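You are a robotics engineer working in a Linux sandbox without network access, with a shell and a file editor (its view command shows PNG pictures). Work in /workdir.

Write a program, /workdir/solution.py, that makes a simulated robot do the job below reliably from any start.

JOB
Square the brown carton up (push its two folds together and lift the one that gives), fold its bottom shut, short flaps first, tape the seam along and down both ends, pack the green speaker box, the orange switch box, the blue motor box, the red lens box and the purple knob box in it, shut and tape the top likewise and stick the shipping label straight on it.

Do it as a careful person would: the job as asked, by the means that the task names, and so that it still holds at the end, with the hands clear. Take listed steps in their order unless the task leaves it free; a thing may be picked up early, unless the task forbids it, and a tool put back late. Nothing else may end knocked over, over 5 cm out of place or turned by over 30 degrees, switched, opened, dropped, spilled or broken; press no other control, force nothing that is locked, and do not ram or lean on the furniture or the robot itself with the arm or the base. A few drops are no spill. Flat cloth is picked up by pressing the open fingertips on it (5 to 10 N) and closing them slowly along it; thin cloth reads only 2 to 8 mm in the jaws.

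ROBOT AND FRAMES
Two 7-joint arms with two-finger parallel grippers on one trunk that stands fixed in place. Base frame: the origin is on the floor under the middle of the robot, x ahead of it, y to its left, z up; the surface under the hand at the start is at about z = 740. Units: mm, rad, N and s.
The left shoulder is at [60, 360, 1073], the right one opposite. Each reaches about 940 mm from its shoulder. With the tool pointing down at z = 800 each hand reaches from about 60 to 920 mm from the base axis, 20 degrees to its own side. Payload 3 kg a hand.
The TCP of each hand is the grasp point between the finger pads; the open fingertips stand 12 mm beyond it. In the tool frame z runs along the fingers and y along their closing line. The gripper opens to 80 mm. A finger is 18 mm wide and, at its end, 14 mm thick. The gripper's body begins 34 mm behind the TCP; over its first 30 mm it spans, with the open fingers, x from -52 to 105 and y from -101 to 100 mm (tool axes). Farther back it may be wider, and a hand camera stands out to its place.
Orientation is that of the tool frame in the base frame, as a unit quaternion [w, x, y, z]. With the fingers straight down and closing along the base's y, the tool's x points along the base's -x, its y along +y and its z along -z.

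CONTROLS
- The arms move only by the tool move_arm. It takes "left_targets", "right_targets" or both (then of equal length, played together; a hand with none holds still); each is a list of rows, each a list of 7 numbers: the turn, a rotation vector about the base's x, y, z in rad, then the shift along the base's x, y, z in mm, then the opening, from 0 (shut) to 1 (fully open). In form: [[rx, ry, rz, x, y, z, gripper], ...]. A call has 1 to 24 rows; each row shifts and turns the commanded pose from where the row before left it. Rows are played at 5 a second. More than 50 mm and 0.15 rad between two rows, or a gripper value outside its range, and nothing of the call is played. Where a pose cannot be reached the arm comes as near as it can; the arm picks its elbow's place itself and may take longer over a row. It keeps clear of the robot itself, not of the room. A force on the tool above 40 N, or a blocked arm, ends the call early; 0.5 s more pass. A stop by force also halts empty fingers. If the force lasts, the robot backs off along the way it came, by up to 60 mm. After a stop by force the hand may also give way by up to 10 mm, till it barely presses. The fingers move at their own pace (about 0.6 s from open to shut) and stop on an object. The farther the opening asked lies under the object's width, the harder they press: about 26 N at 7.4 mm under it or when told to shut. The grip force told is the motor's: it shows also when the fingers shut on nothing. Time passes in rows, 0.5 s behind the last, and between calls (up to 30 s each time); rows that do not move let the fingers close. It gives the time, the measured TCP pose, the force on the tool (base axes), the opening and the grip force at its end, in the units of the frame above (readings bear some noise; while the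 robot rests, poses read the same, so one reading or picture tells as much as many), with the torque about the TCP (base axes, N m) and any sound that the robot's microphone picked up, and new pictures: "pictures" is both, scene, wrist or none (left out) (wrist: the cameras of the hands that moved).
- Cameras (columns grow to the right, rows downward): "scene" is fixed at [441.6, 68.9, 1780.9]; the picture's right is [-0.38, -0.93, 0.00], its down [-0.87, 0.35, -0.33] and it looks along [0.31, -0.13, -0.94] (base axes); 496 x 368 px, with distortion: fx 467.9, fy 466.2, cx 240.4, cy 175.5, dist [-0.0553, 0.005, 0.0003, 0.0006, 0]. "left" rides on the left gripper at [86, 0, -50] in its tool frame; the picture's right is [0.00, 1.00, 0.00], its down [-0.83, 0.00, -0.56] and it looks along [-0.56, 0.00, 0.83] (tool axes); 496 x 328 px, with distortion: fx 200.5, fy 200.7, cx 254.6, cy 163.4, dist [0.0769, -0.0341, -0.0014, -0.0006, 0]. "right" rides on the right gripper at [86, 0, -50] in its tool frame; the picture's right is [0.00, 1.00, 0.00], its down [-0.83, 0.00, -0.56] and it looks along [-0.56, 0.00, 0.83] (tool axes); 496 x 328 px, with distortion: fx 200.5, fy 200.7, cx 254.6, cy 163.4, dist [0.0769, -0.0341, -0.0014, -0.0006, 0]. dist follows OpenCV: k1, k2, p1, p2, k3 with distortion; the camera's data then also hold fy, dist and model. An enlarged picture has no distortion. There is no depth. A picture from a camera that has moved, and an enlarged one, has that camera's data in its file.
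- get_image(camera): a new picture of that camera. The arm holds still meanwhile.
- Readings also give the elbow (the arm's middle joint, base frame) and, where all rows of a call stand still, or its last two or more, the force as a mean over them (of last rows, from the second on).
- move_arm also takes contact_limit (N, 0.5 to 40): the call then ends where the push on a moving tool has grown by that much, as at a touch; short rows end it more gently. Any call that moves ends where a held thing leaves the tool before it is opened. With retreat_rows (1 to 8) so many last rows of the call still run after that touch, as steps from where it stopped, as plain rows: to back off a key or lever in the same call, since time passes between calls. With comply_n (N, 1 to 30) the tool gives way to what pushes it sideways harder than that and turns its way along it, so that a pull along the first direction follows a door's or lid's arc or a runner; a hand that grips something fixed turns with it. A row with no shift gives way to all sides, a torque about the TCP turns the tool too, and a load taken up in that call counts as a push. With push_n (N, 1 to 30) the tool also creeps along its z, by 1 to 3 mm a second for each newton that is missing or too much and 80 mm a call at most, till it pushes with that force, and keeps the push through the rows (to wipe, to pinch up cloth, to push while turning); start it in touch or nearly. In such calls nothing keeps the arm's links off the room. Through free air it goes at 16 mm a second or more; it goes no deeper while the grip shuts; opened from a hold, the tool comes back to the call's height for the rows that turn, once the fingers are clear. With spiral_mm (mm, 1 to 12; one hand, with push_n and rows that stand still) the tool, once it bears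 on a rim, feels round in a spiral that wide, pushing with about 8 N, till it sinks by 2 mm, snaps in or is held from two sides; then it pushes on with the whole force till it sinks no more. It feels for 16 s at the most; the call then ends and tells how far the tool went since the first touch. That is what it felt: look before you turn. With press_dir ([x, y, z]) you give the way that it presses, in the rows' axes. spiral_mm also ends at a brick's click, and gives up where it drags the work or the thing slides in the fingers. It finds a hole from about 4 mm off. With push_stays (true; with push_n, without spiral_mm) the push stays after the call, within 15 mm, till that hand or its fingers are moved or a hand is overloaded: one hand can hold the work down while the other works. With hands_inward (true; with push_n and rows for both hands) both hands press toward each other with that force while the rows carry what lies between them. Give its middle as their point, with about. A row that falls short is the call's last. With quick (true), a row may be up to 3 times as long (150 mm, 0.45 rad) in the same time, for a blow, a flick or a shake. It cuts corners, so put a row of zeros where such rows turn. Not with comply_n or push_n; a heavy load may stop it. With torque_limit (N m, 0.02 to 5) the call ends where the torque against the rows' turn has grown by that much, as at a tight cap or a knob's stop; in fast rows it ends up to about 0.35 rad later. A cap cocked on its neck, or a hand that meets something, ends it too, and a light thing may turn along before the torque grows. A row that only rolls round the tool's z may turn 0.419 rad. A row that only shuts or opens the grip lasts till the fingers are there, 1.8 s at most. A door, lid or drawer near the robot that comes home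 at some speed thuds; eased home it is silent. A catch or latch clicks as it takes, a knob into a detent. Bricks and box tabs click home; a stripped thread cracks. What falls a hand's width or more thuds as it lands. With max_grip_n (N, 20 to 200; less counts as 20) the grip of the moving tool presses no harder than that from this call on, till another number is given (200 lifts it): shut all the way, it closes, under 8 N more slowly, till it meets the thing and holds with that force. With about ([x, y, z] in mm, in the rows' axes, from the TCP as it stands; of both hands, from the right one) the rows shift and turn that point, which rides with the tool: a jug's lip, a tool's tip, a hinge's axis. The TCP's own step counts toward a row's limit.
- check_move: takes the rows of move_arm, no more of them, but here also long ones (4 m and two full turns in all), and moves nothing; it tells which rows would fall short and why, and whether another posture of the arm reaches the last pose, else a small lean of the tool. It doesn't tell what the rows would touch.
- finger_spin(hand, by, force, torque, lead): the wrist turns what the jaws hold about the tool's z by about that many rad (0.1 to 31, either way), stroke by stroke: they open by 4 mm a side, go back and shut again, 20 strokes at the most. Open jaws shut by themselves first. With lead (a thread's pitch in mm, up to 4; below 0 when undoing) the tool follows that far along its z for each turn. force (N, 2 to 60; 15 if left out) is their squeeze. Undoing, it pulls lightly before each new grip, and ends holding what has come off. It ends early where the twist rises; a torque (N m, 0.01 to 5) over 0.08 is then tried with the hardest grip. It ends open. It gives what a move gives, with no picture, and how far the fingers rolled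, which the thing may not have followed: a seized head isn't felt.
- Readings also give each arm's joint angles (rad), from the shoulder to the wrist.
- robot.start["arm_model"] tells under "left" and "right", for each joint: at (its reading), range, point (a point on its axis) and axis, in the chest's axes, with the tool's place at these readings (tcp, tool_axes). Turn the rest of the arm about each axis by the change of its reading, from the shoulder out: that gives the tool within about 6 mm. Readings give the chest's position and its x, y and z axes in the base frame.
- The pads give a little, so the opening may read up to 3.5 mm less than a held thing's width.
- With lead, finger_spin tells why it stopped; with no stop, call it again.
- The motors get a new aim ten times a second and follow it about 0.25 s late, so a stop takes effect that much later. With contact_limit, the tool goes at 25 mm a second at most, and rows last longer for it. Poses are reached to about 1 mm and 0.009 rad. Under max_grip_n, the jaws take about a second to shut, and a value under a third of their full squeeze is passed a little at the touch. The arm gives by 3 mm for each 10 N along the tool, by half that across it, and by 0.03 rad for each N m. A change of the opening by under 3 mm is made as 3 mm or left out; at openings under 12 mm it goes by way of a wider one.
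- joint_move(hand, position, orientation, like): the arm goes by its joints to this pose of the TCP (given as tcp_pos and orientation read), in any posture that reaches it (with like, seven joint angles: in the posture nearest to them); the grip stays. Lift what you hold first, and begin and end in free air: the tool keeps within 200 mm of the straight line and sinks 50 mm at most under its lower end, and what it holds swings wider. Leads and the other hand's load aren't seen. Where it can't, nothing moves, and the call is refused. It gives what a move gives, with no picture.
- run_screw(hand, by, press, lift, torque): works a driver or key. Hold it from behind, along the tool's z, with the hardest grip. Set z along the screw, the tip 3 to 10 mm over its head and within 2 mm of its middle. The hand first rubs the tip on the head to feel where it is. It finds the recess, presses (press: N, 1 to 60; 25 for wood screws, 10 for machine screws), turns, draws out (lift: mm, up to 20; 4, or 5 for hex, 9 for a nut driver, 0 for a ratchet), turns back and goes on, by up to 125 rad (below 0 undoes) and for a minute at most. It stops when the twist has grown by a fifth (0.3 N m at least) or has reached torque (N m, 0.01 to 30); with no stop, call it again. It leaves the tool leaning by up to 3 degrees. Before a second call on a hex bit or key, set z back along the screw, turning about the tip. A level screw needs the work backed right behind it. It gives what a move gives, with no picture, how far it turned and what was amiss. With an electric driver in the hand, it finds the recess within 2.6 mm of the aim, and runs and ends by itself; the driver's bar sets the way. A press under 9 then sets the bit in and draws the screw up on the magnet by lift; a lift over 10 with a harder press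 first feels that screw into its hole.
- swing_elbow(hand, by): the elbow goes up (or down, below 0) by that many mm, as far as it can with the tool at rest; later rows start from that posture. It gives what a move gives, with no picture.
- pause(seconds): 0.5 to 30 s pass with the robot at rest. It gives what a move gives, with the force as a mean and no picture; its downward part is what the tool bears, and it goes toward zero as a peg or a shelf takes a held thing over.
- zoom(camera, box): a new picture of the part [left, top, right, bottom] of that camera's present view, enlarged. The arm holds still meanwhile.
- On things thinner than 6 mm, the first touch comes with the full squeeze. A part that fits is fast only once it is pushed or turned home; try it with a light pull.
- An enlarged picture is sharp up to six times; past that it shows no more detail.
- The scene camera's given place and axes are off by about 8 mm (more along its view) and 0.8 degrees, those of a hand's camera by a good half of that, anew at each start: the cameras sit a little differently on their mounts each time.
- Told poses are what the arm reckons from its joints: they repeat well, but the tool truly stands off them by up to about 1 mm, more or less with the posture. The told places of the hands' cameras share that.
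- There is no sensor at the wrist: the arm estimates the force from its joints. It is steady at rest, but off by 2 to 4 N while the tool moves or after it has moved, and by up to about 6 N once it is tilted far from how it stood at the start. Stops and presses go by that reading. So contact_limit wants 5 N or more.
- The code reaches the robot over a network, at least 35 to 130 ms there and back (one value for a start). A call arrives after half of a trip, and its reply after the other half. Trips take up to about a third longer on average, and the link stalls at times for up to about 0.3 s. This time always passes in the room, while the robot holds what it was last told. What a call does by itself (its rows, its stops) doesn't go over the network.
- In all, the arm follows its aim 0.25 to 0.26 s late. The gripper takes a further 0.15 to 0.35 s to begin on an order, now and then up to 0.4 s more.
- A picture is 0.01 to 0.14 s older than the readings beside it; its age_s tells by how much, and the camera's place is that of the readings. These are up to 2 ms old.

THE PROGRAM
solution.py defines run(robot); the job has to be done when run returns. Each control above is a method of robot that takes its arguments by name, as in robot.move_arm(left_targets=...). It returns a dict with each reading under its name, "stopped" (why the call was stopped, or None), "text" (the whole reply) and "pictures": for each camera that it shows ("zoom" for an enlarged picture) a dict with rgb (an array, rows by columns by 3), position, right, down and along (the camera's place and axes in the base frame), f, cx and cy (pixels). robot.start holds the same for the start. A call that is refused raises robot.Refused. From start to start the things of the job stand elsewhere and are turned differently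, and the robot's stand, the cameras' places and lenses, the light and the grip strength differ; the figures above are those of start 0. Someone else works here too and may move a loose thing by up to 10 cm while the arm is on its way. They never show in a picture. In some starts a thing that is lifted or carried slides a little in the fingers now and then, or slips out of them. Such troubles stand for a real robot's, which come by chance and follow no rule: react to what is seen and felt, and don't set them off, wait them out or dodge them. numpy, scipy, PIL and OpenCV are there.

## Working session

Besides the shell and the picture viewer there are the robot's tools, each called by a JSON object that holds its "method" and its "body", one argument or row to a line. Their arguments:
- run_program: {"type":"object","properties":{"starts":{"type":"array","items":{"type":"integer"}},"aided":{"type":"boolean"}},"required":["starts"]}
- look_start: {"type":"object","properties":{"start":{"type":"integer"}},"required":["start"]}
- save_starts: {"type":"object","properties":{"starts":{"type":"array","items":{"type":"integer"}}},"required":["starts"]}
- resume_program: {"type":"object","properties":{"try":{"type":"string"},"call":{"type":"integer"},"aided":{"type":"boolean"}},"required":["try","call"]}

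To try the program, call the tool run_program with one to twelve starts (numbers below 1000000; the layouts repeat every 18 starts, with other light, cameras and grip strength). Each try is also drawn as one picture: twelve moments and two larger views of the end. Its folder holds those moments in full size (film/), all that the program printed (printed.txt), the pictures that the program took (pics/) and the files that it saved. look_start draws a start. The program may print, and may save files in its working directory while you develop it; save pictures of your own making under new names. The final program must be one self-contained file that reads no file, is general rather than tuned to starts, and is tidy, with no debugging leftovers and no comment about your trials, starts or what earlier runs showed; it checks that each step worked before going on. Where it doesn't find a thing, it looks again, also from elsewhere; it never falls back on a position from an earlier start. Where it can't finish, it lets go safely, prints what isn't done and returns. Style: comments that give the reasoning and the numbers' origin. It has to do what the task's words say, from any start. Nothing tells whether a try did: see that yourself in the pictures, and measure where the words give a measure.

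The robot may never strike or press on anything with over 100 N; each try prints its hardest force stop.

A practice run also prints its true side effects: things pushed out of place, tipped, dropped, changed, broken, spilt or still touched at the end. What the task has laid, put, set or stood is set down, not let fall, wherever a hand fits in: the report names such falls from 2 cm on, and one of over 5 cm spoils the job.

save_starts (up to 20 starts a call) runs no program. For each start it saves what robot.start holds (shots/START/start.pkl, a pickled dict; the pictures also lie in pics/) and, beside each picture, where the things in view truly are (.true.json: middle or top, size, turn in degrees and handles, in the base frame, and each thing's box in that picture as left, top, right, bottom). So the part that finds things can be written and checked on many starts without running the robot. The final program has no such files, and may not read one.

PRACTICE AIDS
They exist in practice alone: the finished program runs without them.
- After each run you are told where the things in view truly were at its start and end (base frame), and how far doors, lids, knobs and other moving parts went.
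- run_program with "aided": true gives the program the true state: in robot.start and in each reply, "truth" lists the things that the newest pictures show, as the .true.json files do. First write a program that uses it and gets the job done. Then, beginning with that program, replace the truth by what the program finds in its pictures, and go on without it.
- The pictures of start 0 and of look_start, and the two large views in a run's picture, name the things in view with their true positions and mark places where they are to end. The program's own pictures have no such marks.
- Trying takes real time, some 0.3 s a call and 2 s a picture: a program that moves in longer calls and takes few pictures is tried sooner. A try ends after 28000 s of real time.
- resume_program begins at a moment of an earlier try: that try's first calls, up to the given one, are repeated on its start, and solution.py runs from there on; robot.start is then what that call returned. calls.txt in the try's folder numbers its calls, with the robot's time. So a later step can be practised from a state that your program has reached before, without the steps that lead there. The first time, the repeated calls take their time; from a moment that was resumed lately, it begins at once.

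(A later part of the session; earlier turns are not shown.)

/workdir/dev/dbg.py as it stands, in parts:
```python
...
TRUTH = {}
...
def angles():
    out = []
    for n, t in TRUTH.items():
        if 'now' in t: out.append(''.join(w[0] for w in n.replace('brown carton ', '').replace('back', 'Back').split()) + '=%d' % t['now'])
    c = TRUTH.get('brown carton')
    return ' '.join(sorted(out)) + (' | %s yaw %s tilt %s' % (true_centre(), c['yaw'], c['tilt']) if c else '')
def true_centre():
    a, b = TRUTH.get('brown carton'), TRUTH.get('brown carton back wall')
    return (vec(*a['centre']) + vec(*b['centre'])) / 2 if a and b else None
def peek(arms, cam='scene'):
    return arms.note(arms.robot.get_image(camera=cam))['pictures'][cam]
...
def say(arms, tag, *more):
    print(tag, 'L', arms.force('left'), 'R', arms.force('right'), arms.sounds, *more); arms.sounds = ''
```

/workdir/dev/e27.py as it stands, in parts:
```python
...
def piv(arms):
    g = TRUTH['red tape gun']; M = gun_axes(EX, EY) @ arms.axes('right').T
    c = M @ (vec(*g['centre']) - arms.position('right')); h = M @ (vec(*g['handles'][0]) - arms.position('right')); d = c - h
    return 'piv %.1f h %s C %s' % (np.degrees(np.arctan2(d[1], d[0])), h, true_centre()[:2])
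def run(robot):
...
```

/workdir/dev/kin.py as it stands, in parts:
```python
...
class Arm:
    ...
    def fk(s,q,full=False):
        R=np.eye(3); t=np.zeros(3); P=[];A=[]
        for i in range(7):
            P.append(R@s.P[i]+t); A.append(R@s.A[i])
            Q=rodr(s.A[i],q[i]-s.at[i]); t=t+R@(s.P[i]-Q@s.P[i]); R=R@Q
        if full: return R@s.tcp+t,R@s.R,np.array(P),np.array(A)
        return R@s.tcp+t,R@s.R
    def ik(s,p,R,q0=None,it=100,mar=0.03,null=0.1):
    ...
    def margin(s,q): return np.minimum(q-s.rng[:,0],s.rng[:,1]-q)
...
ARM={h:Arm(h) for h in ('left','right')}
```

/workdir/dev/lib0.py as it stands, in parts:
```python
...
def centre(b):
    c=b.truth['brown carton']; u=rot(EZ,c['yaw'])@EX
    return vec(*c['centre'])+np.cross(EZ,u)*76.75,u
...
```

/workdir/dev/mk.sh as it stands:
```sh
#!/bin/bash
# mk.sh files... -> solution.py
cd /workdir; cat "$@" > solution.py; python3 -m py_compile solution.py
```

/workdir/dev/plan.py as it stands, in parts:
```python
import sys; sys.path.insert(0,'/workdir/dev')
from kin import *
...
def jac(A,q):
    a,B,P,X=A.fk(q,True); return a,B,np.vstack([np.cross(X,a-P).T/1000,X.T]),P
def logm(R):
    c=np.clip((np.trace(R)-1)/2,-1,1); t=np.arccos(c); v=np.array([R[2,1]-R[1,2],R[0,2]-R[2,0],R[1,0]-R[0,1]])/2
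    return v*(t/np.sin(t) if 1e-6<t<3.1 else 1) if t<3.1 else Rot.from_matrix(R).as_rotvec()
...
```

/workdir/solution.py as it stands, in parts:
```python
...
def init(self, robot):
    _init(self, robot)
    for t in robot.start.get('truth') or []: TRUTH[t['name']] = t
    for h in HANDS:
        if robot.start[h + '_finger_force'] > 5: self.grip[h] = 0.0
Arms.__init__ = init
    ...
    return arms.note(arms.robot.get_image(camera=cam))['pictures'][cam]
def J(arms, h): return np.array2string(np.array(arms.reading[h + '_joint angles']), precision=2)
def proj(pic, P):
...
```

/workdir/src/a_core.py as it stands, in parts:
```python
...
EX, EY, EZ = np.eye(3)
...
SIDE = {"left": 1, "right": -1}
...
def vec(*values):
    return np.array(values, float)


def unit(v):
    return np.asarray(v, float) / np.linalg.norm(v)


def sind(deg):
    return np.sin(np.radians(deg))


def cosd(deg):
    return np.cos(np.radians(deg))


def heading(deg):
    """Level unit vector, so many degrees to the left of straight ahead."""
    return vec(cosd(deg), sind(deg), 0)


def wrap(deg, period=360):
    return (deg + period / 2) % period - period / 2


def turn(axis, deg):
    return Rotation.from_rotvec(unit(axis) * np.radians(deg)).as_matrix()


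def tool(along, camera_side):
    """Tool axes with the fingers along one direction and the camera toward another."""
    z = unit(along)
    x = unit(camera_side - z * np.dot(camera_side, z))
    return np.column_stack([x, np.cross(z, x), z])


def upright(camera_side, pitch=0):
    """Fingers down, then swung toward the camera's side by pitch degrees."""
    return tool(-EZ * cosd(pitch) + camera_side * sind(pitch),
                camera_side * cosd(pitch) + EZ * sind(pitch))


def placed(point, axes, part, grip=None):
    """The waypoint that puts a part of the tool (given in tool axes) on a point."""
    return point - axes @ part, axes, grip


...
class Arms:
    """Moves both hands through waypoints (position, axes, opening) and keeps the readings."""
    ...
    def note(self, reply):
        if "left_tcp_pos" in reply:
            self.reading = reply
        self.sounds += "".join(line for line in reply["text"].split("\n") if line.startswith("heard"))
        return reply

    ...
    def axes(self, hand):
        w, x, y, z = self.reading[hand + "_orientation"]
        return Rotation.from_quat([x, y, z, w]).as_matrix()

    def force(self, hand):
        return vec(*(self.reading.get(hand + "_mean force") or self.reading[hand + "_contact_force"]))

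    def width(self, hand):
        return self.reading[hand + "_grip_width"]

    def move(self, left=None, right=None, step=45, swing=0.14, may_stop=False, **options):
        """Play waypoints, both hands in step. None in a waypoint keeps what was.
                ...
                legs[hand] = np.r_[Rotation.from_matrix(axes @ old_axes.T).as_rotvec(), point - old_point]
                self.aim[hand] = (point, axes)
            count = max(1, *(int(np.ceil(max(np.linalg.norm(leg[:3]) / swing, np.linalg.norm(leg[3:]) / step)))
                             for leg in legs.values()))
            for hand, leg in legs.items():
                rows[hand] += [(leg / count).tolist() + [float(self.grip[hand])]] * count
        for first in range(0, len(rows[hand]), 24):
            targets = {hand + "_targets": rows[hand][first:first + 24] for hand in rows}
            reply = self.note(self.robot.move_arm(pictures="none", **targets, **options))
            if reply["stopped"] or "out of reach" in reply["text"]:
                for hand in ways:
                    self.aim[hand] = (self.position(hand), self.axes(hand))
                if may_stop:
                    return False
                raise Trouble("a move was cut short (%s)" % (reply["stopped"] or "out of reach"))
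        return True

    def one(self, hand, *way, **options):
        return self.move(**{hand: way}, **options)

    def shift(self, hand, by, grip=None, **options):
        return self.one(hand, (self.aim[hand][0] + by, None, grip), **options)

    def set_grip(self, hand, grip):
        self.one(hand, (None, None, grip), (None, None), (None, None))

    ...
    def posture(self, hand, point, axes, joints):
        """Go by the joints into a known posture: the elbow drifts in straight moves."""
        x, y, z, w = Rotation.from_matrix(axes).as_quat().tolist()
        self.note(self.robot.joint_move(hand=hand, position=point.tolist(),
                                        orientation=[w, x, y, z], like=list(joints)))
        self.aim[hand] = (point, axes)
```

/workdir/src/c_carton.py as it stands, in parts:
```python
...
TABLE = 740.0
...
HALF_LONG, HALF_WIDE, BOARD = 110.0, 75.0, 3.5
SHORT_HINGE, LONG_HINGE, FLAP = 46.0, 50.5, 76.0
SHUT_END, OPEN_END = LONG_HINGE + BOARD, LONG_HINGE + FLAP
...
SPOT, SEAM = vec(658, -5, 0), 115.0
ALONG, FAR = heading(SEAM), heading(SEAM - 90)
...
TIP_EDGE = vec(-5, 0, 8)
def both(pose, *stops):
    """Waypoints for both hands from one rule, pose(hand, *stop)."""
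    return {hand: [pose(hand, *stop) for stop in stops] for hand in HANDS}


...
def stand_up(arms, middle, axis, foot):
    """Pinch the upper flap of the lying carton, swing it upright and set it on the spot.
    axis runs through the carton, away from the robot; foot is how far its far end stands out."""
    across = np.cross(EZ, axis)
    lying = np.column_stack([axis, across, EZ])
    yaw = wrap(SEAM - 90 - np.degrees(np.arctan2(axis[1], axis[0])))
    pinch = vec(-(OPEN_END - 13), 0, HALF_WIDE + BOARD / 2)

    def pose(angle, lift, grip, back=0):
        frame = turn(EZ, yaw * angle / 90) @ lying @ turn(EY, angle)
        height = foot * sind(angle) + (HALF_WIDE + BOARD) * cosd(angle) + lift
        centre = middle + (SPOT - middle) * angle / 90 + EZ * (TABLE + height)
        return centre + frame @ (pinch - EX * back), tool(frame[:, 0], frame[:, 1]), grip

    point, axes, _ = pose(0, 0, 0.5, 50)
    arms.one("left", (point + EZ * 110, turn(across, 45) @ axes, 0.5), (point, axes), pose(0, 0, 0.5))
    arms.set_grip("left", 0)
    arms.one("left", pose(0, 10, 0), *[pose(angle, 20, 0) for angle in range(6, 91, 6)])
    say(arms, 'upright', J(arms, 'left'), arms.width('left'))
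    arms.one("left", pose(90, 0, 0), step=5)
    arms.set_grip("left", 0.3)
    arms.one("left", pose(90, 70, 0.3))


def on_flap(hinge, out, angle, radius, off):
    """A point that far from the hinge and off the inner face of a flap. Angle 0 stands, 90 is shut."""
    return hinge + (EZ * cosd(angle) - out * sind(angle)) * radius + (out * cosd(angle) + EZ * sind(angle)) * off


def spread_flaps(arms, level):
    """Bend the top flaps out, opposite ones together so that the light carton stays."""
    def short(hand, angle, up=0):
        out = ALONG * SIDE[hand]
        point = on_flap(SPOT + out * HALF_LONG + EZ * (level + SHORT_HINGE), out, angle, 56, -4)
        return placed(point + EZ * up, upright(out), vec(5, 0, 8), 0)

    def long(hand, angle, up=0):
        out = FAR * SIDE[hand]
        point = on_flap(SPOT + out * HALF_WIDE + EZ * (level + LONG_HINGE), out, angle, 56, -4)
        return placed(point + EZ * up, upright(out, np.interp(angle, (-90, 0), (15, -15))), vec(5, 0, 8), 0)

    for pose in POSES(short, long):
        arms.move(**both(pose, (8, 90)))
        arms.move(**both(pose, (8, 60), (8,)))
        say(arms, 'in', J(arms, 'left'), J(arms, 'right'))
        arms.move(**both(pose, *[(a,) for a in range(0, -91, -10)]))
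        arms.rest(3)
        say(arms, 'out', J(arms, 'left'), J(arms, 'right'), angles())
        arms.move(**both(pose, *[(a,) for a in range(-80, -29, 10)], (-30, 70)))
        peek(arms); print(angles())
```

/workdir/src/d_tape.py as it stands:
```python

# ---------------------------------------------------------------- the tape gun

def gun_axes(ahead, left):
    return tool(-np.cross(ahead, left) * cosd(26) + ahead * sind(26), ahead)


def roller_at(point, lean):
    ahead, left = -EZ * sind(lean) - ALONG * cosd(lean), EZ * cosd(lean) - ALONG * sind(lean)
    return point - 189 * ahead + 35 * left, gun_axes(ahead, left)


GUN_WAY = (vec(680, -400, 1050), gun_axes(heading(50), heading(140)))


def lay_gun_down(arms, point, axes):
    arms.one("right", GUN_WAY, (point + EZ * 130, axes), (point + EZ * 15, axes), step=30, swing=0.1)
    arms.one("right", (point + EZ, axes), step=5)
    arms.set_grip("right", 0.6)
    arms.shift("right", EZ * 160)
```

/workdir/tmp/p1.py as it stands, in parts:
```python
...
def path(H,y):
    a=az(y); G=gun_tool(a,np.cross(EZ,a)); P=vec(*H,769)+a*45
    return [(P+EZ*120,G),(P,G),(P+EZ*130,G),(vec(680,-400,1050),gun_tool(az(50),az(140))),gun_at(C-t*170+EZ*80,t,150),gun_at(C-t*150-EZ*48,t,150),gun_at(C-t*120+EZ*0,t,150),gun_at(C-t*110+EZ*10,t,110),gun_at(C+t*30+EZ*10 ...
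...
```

{"method": "resume_program", "body": {
  "try": "047_start12",
  "call": 272,
  "aided": true
}}

```text
start 12: the program crashed; ended at 547 s after 4 calls; force stops 0; side effects: wj carton back top is still touched; wj carton front top is still touched; picture: runs/048_start12/film.png
truly, at the start (base frame, mm): brown carton middle [700.0, 65.0, 742.0], turned -90.0 degrees; green speaker box middle [649.0, 310.0, 757.0], turned -117.0 degrees; brown carton inside top [655.0, 65.0, 818.0], turned -90.0 degrees; orange switch box middle [640.0, 418.0, 757.0], turned 77.0 degrees; blue motor box middle [837.0, 366.0, 757.0], turned 125.0 degrees; red lens box middle [758.0, 228.0, 757.0], turned -175.0 degrees; purple knob box middle [539.0, 319.0, 757.0], turned 87.0 degrees; shipping label middle [870.0, -245.0, 815.0], turned -90.0 degrees; brown carton back bottom flap middle [611.0, -85.0, 751.0], turned to 0.0 degrees (shut 90.0, open 0.0); brown carton back wall middle [700.0, -85.0, 751.0], turned to 178.0 degrees (shut 90.0, open 0.0); brown carton back top flap middle [789.0, -85.0, 751.0], turned to 0.0 degrees (shut 90.0, open 0.0); brown carton front bottom flap middle [611.0, 65.0, 742.0], turned to 0.0 degrees (shut 90.0, open 0.0); brown carton left bottom flap middle [615.0, 100.0, 748.0], turned to 0.0 degrees (shut 90.0, open 0.0); brown carton left wall middle [700.0, 100.0, 748.0], turned to 2.0 degrees (shut 90.0, open 0.0); brown carton front top flap middle [789.0, 65.0, 742.0], turned to 0.0 degrees (shut 90.0, open 0.0); brown carton left top flap middle [785.0, 100.0, 748.0], turned to 0.0 degrees (shut 90.0, open 0.0)
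truly, at the end (base frame, mm): brown carton middle [590.0, -38.0, 792.0], turned 115.0 degrees; green speaker box middle [649.0, 310.0, 757.0], turned -117.0 degrees; brown carton inside top [659.0, -5.0, 748.0], turned 115.0 degrees; orange switch box middle [640.0, 418.0, 757.0], turned 77.0 degrees; blue motor box middle [837.0, 366.0, 757.0], turned 125.0 degrees; red lens box middle [778.0, 223.0, 757.0], turned -166.0 degrees; purple knob box middle [539.0, 319.0, 757.0], turned 87.0 degrees; shipping label middle [870.0, -245.0, 815.0], turned -90.0 degrees; brown carton back top flap middle [762.0, 45.0, 851.0], turned to -77.8 degrees (shut 90.0, open 0.0); brown carton front top flap middle [557.0, -53.0, 857.0], turned to -68.9 degrees (shut 90.0, open 0.0); brown carton back wall middle [728.0, 29.0, 792.0], turned to 91.1 degrees (shut 90.0, open 0.0); brown carton back bottom flap middle [693.0, 13.0, 742.0], turned to 90.1 degrees (shut 90.0, open 0.0); brown carton front bottom flap middle [624.0, -22.0, 742.0], turned to 90.0 degrees (shut 90.0, open 0.0); brown carton left wall middle [706.0, -106.0, 792.0], turned to 88.9 degrees (shut 90.0, open 0.0); brown carton right wall middle [612.0, 97.0, 792.0], turned to 88.9 degrees (shut 90.0, open 0.0); brown carton left top flap middle [719.0, -132.0, 863.0], turned to -50.6 degrees (shut 90.0, open 0.0)
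truly, parts that move: brown carton back bottom flap turns from 90 (shut) to 0 (open) degrees: 0 at the start, 0 to 90.2 on the way, 90.1 at the end; brown carton back wall turns from 90 (shut) to 0 (open) degrees: 178 at the start, 91.1 to 178 on the way, 91.1 at the end; brown carton back top flap turns from 90 (shut) to 0 (open) degrees: 0 at the start, -77.8 to 0 on the way, -77.8 at the end; brown carton front bottom flap turns from 90 (shut) to 0 (open) degrees: 0 at the start, 0 to 90.1 on the way, 90 at the end; brown carton left bottom flap turns from 90 (shut) to 0 (open) degrees: 0 at the start, 0 to 89.9 on the way, 89.8 at the end; brown carton left wall turns from 90 (shut) to 0 (open) degrees: 2 at the start, 2 to 88.9 on the way, 88.9 at the end; brown carton front top flap turns from 90 (shut) to 0 (open) degrees: 0 at the start, -68.9 to 0.7 on the way, -68.9 at the end; brown carton left top flap turns from 90 (shut) to 0 (open) degrees: 0 at the start, -91 to 0 on the way, -50.6 at the end
in L [-0.3 -0.7  1.9] R [0.  1.3 0.4]  [-0.08  1.13  0.95  1.07 -0.62  1.41 -2.01] [ 0.24  0.4   0.31  2.08 -0.33  0.44  0.35]
   !  ['row 9 (row 9: the arm would meet the other arm; short by 10.0 mm and 0.052 rad)']
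Traceback (most recent call last):
  File "solution.py", line 318, in run
    spread_flaps(arms, 792.3)
    ~~~~~~~~~~~~^^^^^^^^^^^^^
  File "solution.py", line 290, in spread_flaps
    arms.move(**both(pose, *[(a,) for a in range(0, -91, -10)]))
    ~~~~~~~~~^^^^^^^^^^^^^^^^^^^^^^^^^^^^^^^^^^^^^^^^^^^^^^^^^^^
  File "solution.py", line 126, in move
    raise Trouble("a move was cut short (%s)" % (reply["stopped"] or "out of reach"))
<run_path>.Trouble: a move was cut short (out of reach)
```

```bash
cd /workdir; cat > dev/mock.py <<'EOF'
"""Kinematic stand-in for the robot: follows rows by min-norm IK, logs margins and clearances."""
import sys; sys.path.insert(0,'/workdir/dev')
import numpy as np, traceback
from scipy.spatial.transform import Rotation as Rot
from kin import ARM, rodr
from plan import jac, logm
def seg(a,b,n): return a+(b-a)*np.linspace(0,1,n)[:,None]
HANDPTS=np.array([(0,y,z,20) for y in np.linspace(-81,81,7) for z in (-56,-90)]+[(-35,0,-62,18),(93,0,-67,19),(55,0,-85,10),(0,0,-15,14)])
def spheres(h,q):
    p,R,P,A=ARM[h].fk(q,True)
    S=[np.c_[seg(P[1],P[3],6),np.full(6,62)],np.c_[seg(P[3],P[5],10),np.linspace(62,52,10)],np.c_[seg(P[5],p-R[:,2]*207,3),np.full(3,52)],
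       np.c_[seg(p-R[:,2]*240,p-R[:,2]*140,4),np.full(4,45)],np.c_[p+HANDPTS[:,:3]@R.T,HANDPTS[:,3]]]
    return np.vstack(S),P
def clear(qL,qR):
    a,_=spheres('left',qL); b,_=spheres('right',qR)
    d=np.linalg.norm(a[:,None,:3]-b[None,:,:3],axis=2)-a[:,None,3]-b[None,:,3]
    i,j=np.unravel_index(d.argmin(),d.shape); return d.min(),i,j
class Refused(Exception): pass
class Mock:
    Refused=Refused
    def __init__(s,qL=(0.134,-0.072,0.127,2.152,0.01,1.061,0.255),qR=(0.141,0.201,0.082,1.953,-0.019,0.988,0.232)):
        s.q={'left':np.array(qL,float),'right':np.array(qR,float)}; s.g={'left':1,'right':1}; s.log=[]; s.t=0
        s.cmd={h:ARM[h].fk(s.q[h]) for h in s.q}; s.start=s.reply()
    def reply(s):
        r={'text':'','stopped':None,'pictures':{},'t':s.t}
        for h in s.q:
            p,R=s.cmd[h]; x,y,z,w=Rot.from_matrix(R).as_quat()
            r.update({h+'_tcp_pos':list(p),h+'_orientation':[w,x,y,z],h+'_contact_force':[0,0,0],h+'_grip_width':80*s.g[h],h+'_finger_force':0,h+'_joint angles':list(s.q[h]),h+'_torque':[0,0,0]})
        return r
    def where(s):
        return '/'.join('%s:%d'%(f.name,f.lineno) for f in traceback.extract_stack() if f.filename.endswith(('solution.py','prog')) and f.name not in ('move','one','shift','set_grip','posture','run','<module>'))
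    def measure(s,st,hands):
        for h in hands:
            A=ARM[h]; q=s.q[h]; a,B,J,P=jac(A,q); m=A.margin(q); S,_=spheres(h,q)
            v=dict(mar=m.min(),sig=np.linalg.svd(J,compute_uv=False)[-1],err=-np.linalg.norm(a-s.cmd[h][0]),ey=-abs(P[3][1]),low=(S[:23,2]-S[:23,3]).min())
            for k,x in v.items():
                if x<st[h].get(k,1e9):
                    st[h][k]=x
                    if k=='mar': st[h]['j']=m.argmin()+1
        c=clear(s.q['left'],s.q['right'])
        if c[0]<st['clear'][0]: st['clear']=c
    def move_arm(s,left_targets=None,right_targets=None,**k):
        T={h:t for h,t in (('left',left_targets),('right',right_targets)) if t}; st={'clear':(1e9,),**{h:{} for h in T}}
        for i in range(len(next(iter(T.values())))):
            for h,t in T.items():
                r=np.array(t[i]); p,R=s.cmd[h]; s.g[h]=r[6]; q=s.q[h]
                for f in (.5,1):
                    p1=p+r[3:6]*f; R1=Rot.from_rotvec(r[:3]*f).as_matrix()@R
                    for it in range(2):
                        a,B,J,P=jac(ARM[h],q); e=np.r_[(p1-a)/1000,logm(R1@B.T)]
                        q=q+J.T@np.linalg.solve(J@J.T+1e-5*np.eye(6),e)
                s.q[h]=q; s.cmd[h]=(p1,R1)
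            s.measure(st,T); s.t+=.2
        s.t+=.5; s.log.append((s.where(),st,{h:s.q[h].copy() for h in T})); return s.reply()
    def joint_move(s,hand,position,orientation,like):
        w,x,y,z=orientation; R=Rot.from_quat([x,y,z,w]).as_matrix(); p=np.array(position)
        q,e,r=ARM[hand].ik(p,R,np.array(like,float),null=0); q0=s.q[hand]; p0=s.cmd[hand][0]; st={'clear':(1e9,),hand:{}}; dev=0; sink=0
        for f in np.linspace(0,1,12):
            s.q[hand]=q0+(q-q0)*f; s.cmd[hand]=ARM[hand].fk(s.q[hand]); s.measure(st,[hand])
            dev=max(dev,np.linalg.norm(s.cmd[hand][0]-(p0+(p-p0)*f))); sink=max(sink,min(p0[2],p[2])-s.cmd[hand][0][2])
        s.cmd[hand]=(p,R); s.measure(st,[hand]); s.t+=3
        s.log.append((s.where()+' JOINT dev %d sink %d'%(dev,sink),st,{hand:q.copy()})); return s.reply()
    def pause(s,seconds): s.t+=seconds; return s.reply()
    def get_image(s,camera): r=s.reply(); r['pictures']={camera:None}; return r
    def report(s,all=False,mar=.15,sig=.06,cl=25):
        for w,st,q in s.log:
            bad=st['clear'][0]<cl or any(v['mar']<mar or v['sig']<sig or v['err']<-3 or v['ey']<-550 or v['low']<810 for h,v in st.items() if h!='clear')
            if all or bad: print(w,'clear %d (%d,%d)'%st['clear'],*['| %s mar %.2f(q%d) sig %.3f err %d ey %d low %d %s'%(h[0],v['mar'],v['j'],v['sig'],-v['err'],-v['ey'],v['low'],np.round(q[h],2)) for h,v in st.items() if h!='clear'])
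def load(*files):
    g={'say':lambda *a:0,'peek':lambda *a:0,'angles':lambda:'','J':lambda *a:'','zoom':lambda *a:0,'print':lambda *a,**k:0}
    for f in files: exec(compile(open('/workdir/'+f).read(),f+'.prog','exec'),g)
    return g
EOF
cat > tmp/p3.py <<'EOF'
import sys; sys.path.insert(0,'/workdir/dev')
from mock import *
g=load('src/a_core.py','src/c_carton.py'); globals().update({k:v for k,v in g.items() if k not in ('print',)})
g['POSES']=lambda s,l:(s,l)
m=Mock([-0.03,0.93,0.76,1.26,-0.64,1.19,-0.38],[ 0.,0.61,0.37,1.76,-0.16,0.78,-1.15]); arms=Arms(m)
arms.one('right',(vec(600,-300,1050),None))
spread_flaps(arms,792.3); m.report(True)
EOF
python3 tmp/p3.py
```

```text
 clear 87 (23,37) | r mar 0.91(q4) sig 0.172 err 0 ey 357 low 1005 [-0.31  0.    0.39  2.12  0.12  1.01 -1.55]
spread_flaps:101 clear 80 (37,37) | l mar 0.87(q2) sig 0.123 err 0 ey 370 low 1011 [-0.39  0.5   0.97  1.85 -0.48  1.04 -0.36] | r mar 0.98(q4) sig 0.138 err 0 ey 354 low 1011 [ 0.02  0.56  0.48  1.54 -0.28  1.1  -1.45]
spread_flaps:102 clear 80 (37,37) | l mar 1.09(q2) sig 0.148 err 0 ey 371 low 996 [-0.31  0.63  0.85  1.89 -0.61  0.9  -0.29] | r mar 1.05(q2) sig 0.142 err 0 ey 317 low 996 [ 0.04  0.68  0.44  1.6  -0.34  0.94 -1.41]
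spread_flaps:104 clear 96 (37,37) | l mar 0.94(q4) sig 0.162 err 0 ey 396 low 945 [-0.42  0.6   0.81  2.1  -0.67  0.72 -0.3 ] | r mar 0.96(q2) sig 0.147 err 0 ey 334 low 945 [-0.02  0.77  0.4   1.58 -0.36  0.87 -1.5 ]
spread_flaps:107 clear 153 (37,37) | l mar 0.94(q4) sig 0.139 err 0 ey 395 low 954 [-0.49  0.45  0.99  1.99 -0.47  0.95 -0.4 ] | r mar 0.97(q2) sig 0.141 err 0 ey 334 low 954 [-0.02  0.6   0.46  1.56 -0.29  1.06 -1.49]
spread_flaps:101 clear 31 (37,37) | l mar 0.64(q2) sig 0.068 err 0 ey 394 low 1011 [-0.07  1.09  1.06  0.94 -0.65  1.6  -1.99] | r mar 0.99(q4) sig 0.146 err 0 ey 327 low 1011 [ 0.26  0.24  0.3   2.05 -0.17  0.61  0.23]
spread_flaps:102 clear 49 (37,37) | l mar 0.56(q2) sig 0.076 err 0 ey 321 low 996 [-0.1   1.17  1.02  1.06 -0.69  1.44 -1.98] | r mar 0.95(q4) sig 0.190 err 0 ey 293 low 996 [ 0.3   0.4   0.24  2.08 -0.28  0.42  0.31]
spread_flaps:104 clear 33 (19,19) | l mar 0.54(q2) sig 0.079 err 0 ey 322 low 943 [-0.07  1.1   0.8   1.25 -1.08  1.04 -1.77] | r mar 0.92(q4) sig 0.180 err 0 ey 288 low 943 [ 0.27  0.52  0.3   1.91 -0.14  0.99  0.21]
spread_flaps:107 clear 53 (17,18) | l mar 0.58(q2) sig 0.078 err 0 ey 322 low 955 [-0.07  1.07  1.    1.   -0.76  1.46 -1.99] | r mar 0.94(q4) sig 0.184 err 0 ey 298 low 955 [ 0.24  0.24  0.32  2.06 -0.12  0.77  0.2 ]
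```

```bash
cd /workdir
cat > tmp/pk.py <<'EOF'
import numpy as np
from scipy.spatial.transform import Rotation as Rot
from scipy.optimize import differential_evolution
def grid(x,y,z,d=8):
    a=[np.linspace(l,h,int((h-l)/d)+2) for l,h in (x,y,z)]; G=np.stack(np.meshgrid(*a),-1).reshape(-1,3)
    on=sum(((G[:,i]==a[i][0])|(G[:,i]==a[i][-1])).astype(int) for i in range(3)); return G[on>=2]
def hand(op):
    P=[grid((-20,20),(-101,101),(-110,-36)),grid((-52,-28),(-17,17),(-80,-45)),grid((76,111),(-13,13),(-85,-49))]
    P.append(np.array([(44*np.cos(a),44*np.sin(a),z) for a in np.linspace(0,6.28,16) for z in (-110,-140,-170)]))
    for s in (1,-1): P.append(np.array([(x,s*(op/2+t),z) for z,t,w in ((12,14,9),(0,14,9),(-8,14,9),(-20,20,11),(-34,26,12)) for x in (-w,w)]))
    return np.vstack(P)
def sdbox(P,c,h): q=np.abs(P-c)-h; return np.linalg.norm(np.maximum(q,0),axis=1)+np.minimum(q.max(1),0)
def carton(P,spread):  # coords (c,s,z)
    d=[P[:,2]-748]
    for i,half,zh in ((0,75,842.8),(1,110,838.3)):
        u=np.abs(P[:,i])-half; z=P[:,2]-zh; a=np.radians(spread)
        wall=np.where(z<0,-u,np.hypot(u,z)); r=np.clip(u*np.sin(a)+z*np.cos(a),0,76)
        fl=np.hypot(u-r*np.sin(a),z-r*np.cos(a))-1.75; under=(u>0)&(u<76*np.sin(a))&(z*np.sin(a)<u*np.cos(a))
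        d+=[wall,np.where(under,-fl,fl)]
    return np.min(d,0)
def ev(x,side,rest,others,fall,spread,v=False,op=60):
    pitch,roll,s,c,g=x; p=np.radians(pitch)
    R0=np.array([[np.cos(p),0,np.sin(p)],[0,-1,0],[np.sin(p),0,-np.cos(p)]]); Q=Rot.from_rotvec([np.radians(roll)*side,0,0]).as_matrix()
    B=(grid((-37.5,37.5),(-25,25),(-17,17))-[g,0,13])@Q.T; com=Q@-np.array([g,0,13.])
    z=rest+17+fall-com[2]; z=max(z,rest-B[:,2].min()); T=np.array([c,s*side,z]); H=hand(op)@(Q@R0).T+T; B=B+T
    d=[carton(H,spread).min(),75-np.abs(B[:,0]).max(),110-np.abs(B[:,1]).max()]+[sdbox(H,o,np.array([37.5,25,17])).min() for o in others]
    low=T+Q@[0,-25*side,-30]; land=abs(low[1]+25*side) if roll>1 else s
    if v: print('pitch %.0f roll %.0f s %.0f c %.0f g %.0f z %.0f'%(*x,z),'clear',np.round(d,1),'fall %.0f land %.0f worst'%(z+com[2]-rest-17,land),hand(op)[carton(H,spread).argmin()])
    return min(d),land,z+com[2]-rest-17
A=np.array([10,80,765.]);Bx=A*[1,-1,1];M=np.array([10,0,761.]);D=A+[0,-12,34]
for spread in (50,65):
  print(spread)
  for name,side,rest,oth,fall,want in (('A',1,748,[],10,(66,85)),('B',-1,748,[A],13,(48,85)),('M',1,744,[A,Bx],5,(0,1)),('D',1,782,[A,Bx,M],8,(62,80)),('E',-1,782,[A,Bx,M,D],8,(62,80))):
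    def f(x):
        d,land,fl=ev(x,side,rest,oth,fall,spread); return -min(d,12)+max(0,want[0]-land)+max(0,land-want[1])+max(0,fl-fall)+0.02*x[1]+0.02*abs(x[4])
    r=differential_evolution(f,[(10,32),(0,40 if name!='M' else 0.01),(0,75),(-20,35),(-12,12)],seed=1,maxiter=40,popsize=10,polish=False)
    print(name,end=' '); ev(r.x,side,rest,oth,fall,spread,True)
EOF
time python3 tmp/pk.py
```

```text
50
A pitch 26 roll 30 s 48 c 10 g -0 z 786 clear [ 3.4 27.  25.6] fall 10 land 66 worst [-52. -17. -80.]
B pitch 18 roll 20 s 36 c 1 g 1 z 790 clear [ 1.  36.7 39.9  1. ] fall 13 land 48 worst [111. -13. -49.]
M pitch 26 roll 0 s 0 c 15 g -0 z 779 clear [ 7.4 21.7 85.  11.  11. ] fall 5 land 0 worst [ 20.  101.  -58.2]
D pitch 13 roll 19 s 51 c 6 g 0 z 819 clear [12.1 32.2 25.2 38.5 33.8 14.2] fall 8 land 62 worst [111.  13. -49.]
E pitch 10 roll 16 s 53 c -8 g 0 z 820 clear [ 8.  29.9 24.9 41.4 36.5 16.7  8.1] fall 8 land 62 worst [-20. 101. -36.]
65
A pitch 23 roll 27 s 49 c 12 g 1 z 787 clear [ 5.3 27.2 24.6] fall 10 land 66 worst [-9. 44. 12.]
B pitch 21 roll 27 s 59 c 8 g 0 z 790 clear [ 4.8 29.4 15.5  4.8] fall 13 land 75 worst [-20.          69.92307692 -36.        ]
M pitch 26 roll 0 s 0 c 22 g -0 z 779 clear [ 7.4 15.5 85.  11.  11. ] fall 5 land 0 worst [  20.  -101.   -58.2]
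D pitch 15 roll 18 s 52 c 16 g -0 z 819 clear [12.  20.9 25.2 37.5 34.7 14.7] fall 8 land 62 worst [ -9. -44.  12.]
E pitch 10 roll 14 s 54 c -5 g -0 z 820 clear [10.1 32.8 24.5 44.  35.4 17.8 10.3] fall 8 land 62 worst [-9. 44. 12.]
real	0m10.004s
user	0m9.736s
sys	0m0.151s
```

```bash
cd /workdir; cat > tmp/p2.py <<'EOF'
import json,glob
import numpy as np
for s in range(18):
    T={}
    for f in glob.glob(f'shots/{s}/pics/*.true.json'):
        for t in json.load(open(f))['things']: T[t['name']]=t
    B=[t for n,t in T.items() if n.endswith('box')]
    o=[]
    for t in B:
        x,y=t['centre'][:2]; d=np.hypot(x-60,y-360); rel=(t['yaw']-np.degrees(np.arctan2(y-360,x-60))+90)%180-90
        o.append('(%d,%d d%d r%d)'%(x,y,d,rel))
    P=np.array([t['centre'][:2] for t in B]); D=np.linalg.norm(P[:,None]-P[None],axis=2)+np.eye(len(P))*999
    print(s,*o,'min gap %d'%D.min())
EOF
python3 tmp/p2.py
```

```text
0 (774,307 d715 r11) (644,31 d670 r81) (907,166 d868 r86) (731,175 d696 r77) (832,66 d826 r15) min gap 125
1 (620,202 d581 r-71) (566,315 d507 r-1) (828,326 d768 r-58) (712,330 d652 r-39) (797,166 d762 r6) min gap 116
2 (706,217 d661 r29) (719,319 d660 r-68) (561,273 d508 r-78) (591,173 d562 r28) (834,213 d787 r-86) min gap 102
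3 (651,144 d629 r-52) (777,283 d721 r15) (630,250 d580 r1) (625,378 d565 r-12) (786,170 d750 r-45) min gap 108
4 (569,240 d522 r-42) (627,381 d567 r29) (800,323 d740 r71) (686,258 d634 r-74) (765,206 d721 r-67) min gap 94
5 (584,207 d545 r54) (600,322 d541 r-78) (692,162 d662 r27) (702,268 d648 r1) (821,277 d765 r-38) min gap 106
6 (676,410 d618 r64) (745,174 d709 r84) (706,276 d651 r-72) (583,169 d556 r10) (889,310 d830 r-65) min gap 109
7 (613,223 d569 r-51) (602,334 d542 r-31) (733,201 d691 r25) (712,387 d652 r-69) (868,366 d808 r-33) min gap 111
8 (592,164 d566 r75) (590,340 d530 r56) (842,260 d788 r57) (718,331 d658 r41) (795,105 d777 r-6) min gap 128
9 (624,160 d598 r59) (859,228 d809 r12) (717,139 d693 r-69) (755,339 d695 r-86) (834,114 d812 r-86) min gap 95
10 (576,96 d579 r14) (562,209 d524 r67) (740,98 d728 r-79) (868,183 d827 r1) (682,228 d635 r-26) min gap 113
11 (598,265 d546 r21) (605,402 d546 r54) (729,189 d690 r27) (740,351 d680 r83) (822,241 d771 r-80) min gap 106
12 (649,310 d591 r67) (640,418 d582 r71) (837,366 d777 r-55) (758,228 d710 r15) (539,319 d480 r-88) min gap 108
13 (760,55 d763 r-43) (642,131 d625 r-82) (794,196 d752 r-8) (679,335 d619 r9) (903,185 d860 r15) min gap 109
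14 (806,150 d774 r3) (634,316 d575 r-1) (706,162 d675 r20) (720,312 d661 r-80) (809,262 d755 r89) min gap 86
15 (571,127 d561 r-34) (598,234 d552 r-30) (774,277 d718 r30) (708,387 d648 r-75) (766,157 d734 r-24) min gap 110
16 (635,120 d623 r69) (585,264 d533 r-35) (756,99 d743 r76) (746,335 d686 r-6) (918,186 d875 r71) min gap 122
17 (555,66 d575 r64) (586,236 d540 r-9) (646,73 d652 r-68) (684,242 d635 r77) (809,165 d773 r54) min gap 91
```

```bash
cd /workdir; cat > tmp/p4.py <<'EOF'
import sys; sys.path.insert(0,'/workdir/dev')
from mock import *
g=load('src/a_core.py'); globals().update({k:v for k,v in g.items() if k not in ('print',)})
A=ARM['left']; rad=heading(-12)
for name,R in [('vert cam left',upright(heading(78))),('roll10',turn(np.cross(rad,EZ),10)@upright(heading(78))),('roll20',turn(np.cross(rad,EZ),20)@upright(heading(78))),('pitch23 left',upright(heading(78),23)),('pitch23 radial',upright(rad,23)),('pitch23 45',upright(heading(33),23)),('pitch23 -45',upright(heading(-57),23)),('pitch23 120',upright(heading(108),23))]:
  out=[]
  for z in (770,860):
    m=Mock(); arms=Arms(m); arms.one('left',(vec(600,300,1000),upright(EY)),(vec(60,360,z)+rad*650,R))
    for d in range(660,1000,10):
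        arms.one('left',(vec(60,360,z)+rad*d,R)); st=m.log[-1][1]['left']
        if st['sig']<0.045 or st['mar']<0.05: break
    p=vec(60,360,z)+rad*(d-10); out.append((d-10,int(np.linalg.norm(p-207*R[:,2]-vec(60,360,1073))),round(st['mar'],2)))
  print(name,out)
EOF
python3 tmp/p4.py
```

```text
vert cam left [(790, 795, np.float64(0.34)), (790, 790, np.float64(0.56))]
roll10 [(820, 790, np.float64(0.35)), (830, 794, np.float64(0.45))]
roll20 [(850, 786, np.float64(0.23)), (860, 789, np.float64(0.41))]
pitch23 left [(780, 792, np.float64(0.39)), (790, 794, np.float64(0.48))]
pitch23 radial [(850, 777, np.float64(0.31)), (870, 789, np.float64(0.3))]
pitch23 45 [(830, 783, np.float64(0.37)), (840, 785, np.float64(0.51))]
pitch23 -45 [(650, 606, np.float64(-0.18)), (650, 595, np.float64(-0.37))]
pitch23 120 [(740, 791, np.float64(0.42)), (750, 793, np.float64(0.48))]
```

```bash
cd /workdir; python3 - <<'EOF'
s=open('src/c_carton.py').read()
s=s[:s.index('def spread_flaps')]
s+='''def spread_flaps(arms, level):
    """Bend the top flaps out, opposite ones together so that the light carton stays."""
    def short(hand, angle, up=0):
        out = ALONG * SIDE[hand]
        point = on_flap(SPOT + out * HALF_LONG + EZ * (level + SHORT_HINGE), out, angle, 56, -6)
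        return placed(point + EZ * up, upright(out), vec(5, 0, 8), 0)

    def long(hand, angle, up=0):
        out = FAR * SIDE[hand]
        point = on_flap(SPOT + out * HALF_WIDE + EZ * (level + LONG_HINGE), out, angle, 56, -6)
        pitch = np.interp(angle, (-90, 0), (10, -10) if hand == "left" else (-15, -20))
        return placed(point + EZ * up, upright(out, pitch), vec(5, 0, 8), 0)

    for pose in (short, long):
        arms.move(**both(pose, (6, 60), (6,), *[(a,) for a in range(0, -111, -10)]))
        arms.rest(4)
        say(arms, 'out', angles())
        arms.move(**both(pose, *[(a,) for a in range(-100, -39, 10)], (-40, 70)))
        peek(arms); print(angles())


def shut_flaps(arms, level, deepest):
    """Fold the four upper flaps shut, short ones first. The left hand ends holding the long ones."""
    def short(hand, angle, up=0):
        out = ALONG * SIDE[hand]
        hinge = SPOT + out * HALF_LONG + EZ * (level + SHORT_HINGE)
        if angle < 0:
            point = hinge + out * (2 - FLAP * sind(angle) - angle / 8) + EZ * np.interp(angle, (-70, 0), (16, 44))
        else:
            point = on_flap(hinge, out, angle, 44, 2) + EZ * 14 * min(0, cosd(angle))
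        return placed(point + EZ * up, upright(FAR * SIDE[hand]), vec(0, 54, 12), 1.0)

    def hold_shorts(up):
        return placed(SPOT - FAR * 40 + EZ * (level + SHORT_HINGE + up), upright(-FAR, -15), vec(-9, 0, 12), 1.0)

    def long(hand, angle, up=0):
        out = FAR * SIDE[hand]
        hinge = SPOT + out * HALF_WIDE + EZ * (level + LONG_HINGE) + ALONG * (35 if hand == "left" else -55)
        if angle < 0:
            point = hinge + out * (6 - FLAP * sind(angle) - angle / 8) + EZ * np.interp(angle, (-70, 0), (20, 54))
        else:
            point = on_flap(hinge, out, angle, 54, 6)
        pitch = np.interp(angle, (-70, 0, 70), (10, 0, -30) if hand == "left" else (0, 0, -25))
        return placed(point + EZ * up, upright(out, pitch), TIP_EDGE, 0)

    rise = [(-70, 90), (-70,), (-50,), (-30,), (-15,)]
    arms.move(**both(short, *rise, *[(a,) for a in np.linspace(0, deepest, 12)]))
    arms.rest(6); say(arms, 'shorts', angles())
    arms.move(**both(short, (80,), (60,), (45,), (45, 70))); peek(arms); print(angles())
    arms.move(left=[(arms.aim["left"][0] + ALONG * 60 + FAR * 60, None), long("left", -70, 90)],
              right=[(None, None), hold_shorts(95)])
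    arms.one("right", hold_shorts(45), hold_shorts(-2), step=12); say(arms, 'hold', angles())
    arms.one("left", *[long("left", *stop) for stop in rise[1:]], *[long("left", a) for a in range(0, 81, 8)]); say(arms, 'far', angles())
    arms.one("right", hold_shorts(95), *[long("right", *stop) for stop in rise]); say(arms, 'near', angles())
    arms.move(left=[long("left", max(80, a)) for a in range(0, 91, 9)], right=[long("right", a) for a in range(0, 91, 9)])
    arms.rest(5); say(arms, 'longs', angles())
    arms.one("left", long("left", 60), long("left", 40), long("left", 40, 50), hold_seam(level, 90), hold_seam(level, 50)); say(arms, 'hop', angles())
    arms.one("left", hold_seam(level, -5), step=8); say(arms, 'held', angles())
    arms.one("right", long("right", 90, 100))


def hold_seam(level, up):
    """The left fingertips on both long flaps, at the seam's left end."""
    axes = tool(-ALONG * cosd(40) - EZ * sind(40), EZ)
    return placed(SPOT + ALONG * 85 + EZ * (level + SHUT_END + up), axes, vec(-9, 0, 10), 0.75)
'''
open('src/c_carton.py','w').write(s)
EOF
cat > src/e_boxes.py <<'EOF'

# ---------------------------------------------------------------- the boxes

LEFT_SHOULDER = vec(60, 360, 1073)
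BOX_TOP, BOX_PITCH = TABLE + 34, 23
# For each box in turn: the grasp point along the seam and its height as it is let go, and the hand's roll.
PLACES = ((50, 787, 27), (-56, 791, -27), (0, 776, 0), (52, 819, 18), (-52, 820, -18))


def box_grasp(centre, yaw):
    bearing = np.degrees(np.arctan2(*(centre - LEFT_SHOULDER)[1::-1]))
    camera = bearing + 50 + wrap(yaw - bearing - 50, 180)
    return vec(*centre[:2], BOX_TOP - 4), upright(heading(camera), BOX_PITCH)


def pack_box(arms, centre, yaw, place):
    point, axes = box_grasp(centre, yaw)
    arms.one("left", (vec(*point[:2], 930), axes, 1.0), (point, axes))
    arms.set_grip("left", 0)
    say(arms, 'gripped', arms.width('left'))
    along, height, roll = place
    axes = turn(FAR, roll) @ upright(FAR, BOX_PITCH)
    target = SPOT + ALONG * along + FAR * (13 if roll else 17) + EZ * height
    arms.one("left", (vec(*point[:2], 950), None), (vec(*target[:2], 950), axes), (target + EZ * 30, axes))
    arms.one("left", (target, axes), step=8)
    say(arms, 'down', J(arms, 'left'))
    arms.set_grip("left", 0.74)
    arms.one("left", (vec(*target[:2], 950), None))


def widen_gap(arms):
    axes = upright(FAR, BOX_PITCH)
    point = SPOT + FAR * 17 + EZ * 782
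    arms.one("left", (point + EZ * 140, axes, 0), (point, axes))
    for grip in (0.3, 0.6, 0.9): arms.set_grip("left", grip)
    say(arms, 'widened', arms.width('left'))
    arms.set_grip("left", 0.6)
    arms.shift("left", EZ * 170)
EOF
cat >> src/d_tape.py <<'EOF'


def take_gun(arms, point, axes):
    arms.one("right", (vec(620, -350, 1050), None, 0.6), (None, upright(-EX)))
    arms.posture("right", point + EZ * 200, axes, (1.2, 1.0, -1.35, 2.2, 1.75, 0.9, 1.7))
    arms.one("right", (point + EZ * 12, axes))
    arms.one("right", (point, axes), step=5)
    arms.set_grip("right", 0)
    arms.shift("right", EZ * 40, step=10)
    arms.one("right", (point + EZ * 130, axes), GUN_WAY, step=30, swing=0.1)


def lay_strip(arms, level):
    top = level + SHUT_END

    def wall(depth, gap):
        return roller_at(SPOT - ALONG * (HALF_LONG + BOARD + 12.5 + gap) + EZ * (top - depth + gap * 0.4), 143)

    def seam(along, gap):
        return roller_at(SPOT + ALONG * along + EZ * (top + 12.5 + gap), 110)

    arms.one("right", wall(-80, 45), wall(50, 25), step=30, swing=0.1)
    for depth in (48, 30, 10):
        arms.one("right", wall(depth, 6), step=10)
        for gap in np.arange(1, -7, -1.5):
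            arms.sounds = ""
            arms.one("right", wall(depth, gap), step=3)
            if "rip" in arms.sounds:
                break
        say(arms, 'wall %d %.1f' % (depth, gap))
        arms.one("right", wall(depth, 6), step=5)
    arms.one("right", wall(-15, 4), seam(-104, 5), step=10, swing=0.06)
    for gap in np.arange(1, -8, -1.5):
        arms.one("right", seam(-104, gap), step=3)
        if "rip" in arms.sounds:
            break
    say(arms, 'top %.1f' % gap)
    for along in range(-84, 17, 20):
        arms.one("right", seam(along, gap - 2), step=7); say(arms, along)
    arms.one("right", seam(along, 100), seam(-150, 110), step=20)
EOF
cat > dev/e30.py <<'EOF'
def run(robot):
    arms = Arms(robot); peek(arms)
    spread_flaps(arms, 792.3)
    arms.one('right', (vec(560, -300, 1050), None))
    arms.one('left', (vec(650, 250, 1000), upright(heading(60))))
    arms.posture('left', vec(650, 250, 1000), upright(heading(60)), [0, .3, 0, 1.9, 0, 1.0, -1.5])
    for k, (c, y) in enumerate((((778, 223), -166), ((649, 310), -117), ((539, 319), 87), ((640, 418), 77), ((837, 366), 125))):
        if k == 2: widen_gap(arms)
        pack_box(arms, vec(*c, 0), y, PLACES[k])
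        peek(arms, 'left'); print([(n[:3], np.round([(vec(*t['centre']) - SPOT) @ a for a in (ALONG, FAR, EZ)]), t['tilt']) for n, t in TRUTH.items() if n.endswith('box') and t['centre'][1] < 150] , true_centre() - SPOT)
EOF
cat > tmp/p3.py <<'EOF'
import sys; sys.path.insert(0,'/workdir/dev')
from mock import *
g=load('src/a_core.py','src/c_carton.py','src/d_tape.py','src/e_boxes.py','dev/e30.py'); globals().update({k:v for k,v in g.items() if k not in ('print',)})
g['TRUTH']={}; g['true_centre']=lambda:0
m=Mock([-0.03,0.93,0.76,1.26,-0.64,1.19,-0.38],[ 0.,0.61,0.37,1.76,-0.16,0.78,-1.15])
run(m); m.start=m.reply(); arms=Arms(m)
shut_flaps(arms,792.3,104)
a=heading(10); P=vec(585,-438,769)+a*45; G=gun_axes(a,np.cross(EZ,a))
take_gun(arms,P,G); lay_strip(arms,792.3); lay_gun_down(arms,P,G)
m.report(cl=45)
EOF
python3 tmp/p3.py
```

```text
spread_flaps:102 clear 33 (37,37) | l mar 0.59(q2) sig 0.091 err 0 ey 393 low 948 [-0.07  1.13  0.84  1.18 -1.01  1.11 -1.84] | r mar 0.71(q4) sig 0.147 err 0 ey 325 low 948 [ 0.4   0.35  0.13  2.32 -0.3   0.22  0.36]
pack_box:18 clear 166 (19,35) | l mar -0.83(q4) sig 0.010 err 148 ey 401 low 839 [ 0.02  1.85 -0.35 -0.31  0.07  1.85 -0.88]
pack_box:19 clear 472 (9,35) | l mar -0.74(q4) sig 0.020 err 132 ey 397 low 803 [ 0.21  1.32 -0.34  0.71  0.04  1.38 -0.9 ]
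pack_box:24 clear 150 (18,35) | l mar -0.63(q4) sig 0.025 err 106 ey 388 low 850 [ 0.7   0.77 -0.16  1.7  -0.38  0.24 -1.68]
shut_flaps:134 clear 37 (35,35) | l mar 0.68(q4) sig 0.175 err 0 ey 332 low 933 [ 0.39  0.51  0.04  2.02 -0.04  0.62 -2.24] | r mar 0.67(q4) sig 0.134 err 0 ey 354 low 933 [ 0.33  0.73  0.04  1.61 -0.03  0.8  -0.06]
shut_flaps:136 clear 40 (35,35) | l mar 0.98(q4) sig 0.195 err 0 ey 295 low 954 [ 0.38  0.27  0.05  2.03 -0.02  0.84 -2.27] | r mar 1.03(q2) sig 0.147 err 0 ey 283 low 954 [ 0.31  0.56  0.04  1.57 -0.02  1.01 -0.08]
shut_flaps:140 clear 41 (37,37) | l mar 0.79(q2) sig 0.096 err 0 ey 269 low 938 [ 0.25  0.94  0.2   1.17  0.22  1.41 -2.38]
shut_flaps:141 clear 39 (37,37) | r mar 0.73(q4) sig 0.198 err 0 ey 313 low 965 [ 0.4   0.34  0.06  2.09 -0.03  0.71  0.04]
shut_flaps:144 clear 38 (35,22) | l mar -0.87(q7) sig 0.103 err 0 ey 467 low 954 [-0.69  0.85  1.16  2.28  0.31 -0.11 -4.52]
shut_flaps:145 clear 52 (38,36) | l mar -0.93(q7) sig 0.180 err 0 ey 470 low 899 [-0.63  0.99  1.08  2.24  0.26 -0.18 -4.58]
shut_flaps:146 clear 35 (38,35) | r mar 0.71(q6) sig 0.181 err 0 ey 282 low 969 [ 0.42  0.34  0.04  2.09 -0.07  0.27  0.07]
```

```bash
cd /workdir; python3 - <<'EOF'
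s=open('dev/mock.py').read()
s=s.replace("""                    for it in range(2):
                        a,B,J,P=jac(ARM[h],q); e=np.r_[(p1-a)/1000,logm(R1@B.T)]
                        q=q+J.T@np.linalg.solve(J@J.T+1e-5*np.eye(6),e)
""","""                    for it in range(12):
                        a,B,J,P=jac(ARM[h],q); e=np.r_[(p1-a)/1000,logm(R1@B.T)]
                        if np.abs(e).max()<3e-4: break
                        q=np.clip(q+J.T@np.linalg.solve(J@J.T+1e-4*np.eye(6),e),*ARM[h].rng.T)
""")
open('dev/mock.py','w').write(s)
s=open('src/e_boxes.py').read()
s+='''

def draw_nearer(arms, centre):
    out = unit(vec(*(centre - LEFT_SHOULDER)[:2], 0))
    def pose(back, up):
        return placed(vec(*centre[:2], BOX_TOP + up) - out * back, upright(out, 35), vec(-9, 0, 12), 0.15)
    arms.one("left", pose(20, 120), pose(0, 10))
    arms.one("left", pose(0, -3), step=5); say(arms, 'pressed')
    arms.one("left", pose(110, -3), step=15); say(arms, 'drawn')
    arms.one("left", pose(110, 150))
'''
open('src/e_boxes.py','w').write(s)
s=open('dev/e30.py').read()
s=s.replace("        pack_box(","""        if k == 4:
            draw_nearer(arms, vec(*c, 0)); peek(arms); t = TRUTH.get('blue motor box', {'centre': [727, 366], 'yaw': 125}); print(t); c, y = t['centre'][:2], t['yaw']
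        pack_box(""")
open('dev/e30.py','w').write(s)
EOF
python3 tmp/p3.py | cut -c1-170; dev/mk.sh src/a_core.py dev/dbg.py src/c_carton.py src/d_tape.py src/e_boxes.py dev/e30.py
```

```text
spread_flaps:102 clear 33 (37,37) | l mar 0.59(q2) sig 0.091 err 0 ey 393 low 948 [-0.07  1.13  0.84  1.18 -1.01  1.11 -1.84] | r mar 0.71(q4) sig 0.147 err 0 ey 325 low 
shut_flaps:134 clear 37 (36,36) | l mar 0.68(q4) sig 0.177 err 0 ey 336 low 933 [ 0.21  0.52  0.23  2.01 -0.19  0.63 -2.14] | r mar 0.67(q4) sig 0.134 err 0 ey 354 low 93
shut_flaps:136 clear 40 (36,36) | l mar 0.98(q4) sig 0.189 err 0 ey 311 low 954 [ 0.16  0.28  0.28  2.03 -0.1   0.84 -2.21] | r mar 1.03(q2) sig 0.147 err 0 ey 283 low 95
shut_flaps:140 clear 41 (37,37) | l mar 0.76(q2) sig 0.095 err 0 ey 288 low 938 [ 0.14  0.96  0.38  1.18  0.08  1.39 -2.31]
shut_flaps:141 clear 40 (37,37) | r mar 0.73(q4) sig 0.198 err 0 ey 313 low 965 [ 0.4   0.34  0.06  2.09 -0.03  0.71  0.04]
shut_flaps:144 clear 38 (35,22) | l mar 0.00(q7) sig 0.102 err 0 ey 496 low 931 [-0.72  0.91  1.03  2.24 -0.7  -0.09 -3.65]
shut_flaps:145 clear 52 (38,36) | l mar 0.00(q7) sig 0.145 err 0 ey 486 low 876 [-0.61  0.99  0.89  2.19 -0.75 -0.17 -3.65]
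shut_flaps:146 clear 35 (38,35) | r mar 0.71(q6) sig 0.180 err 0 ey 282 low 969 [ 0.42  0.34  0.04  2.09 -0.07  0.27  0.07]
```

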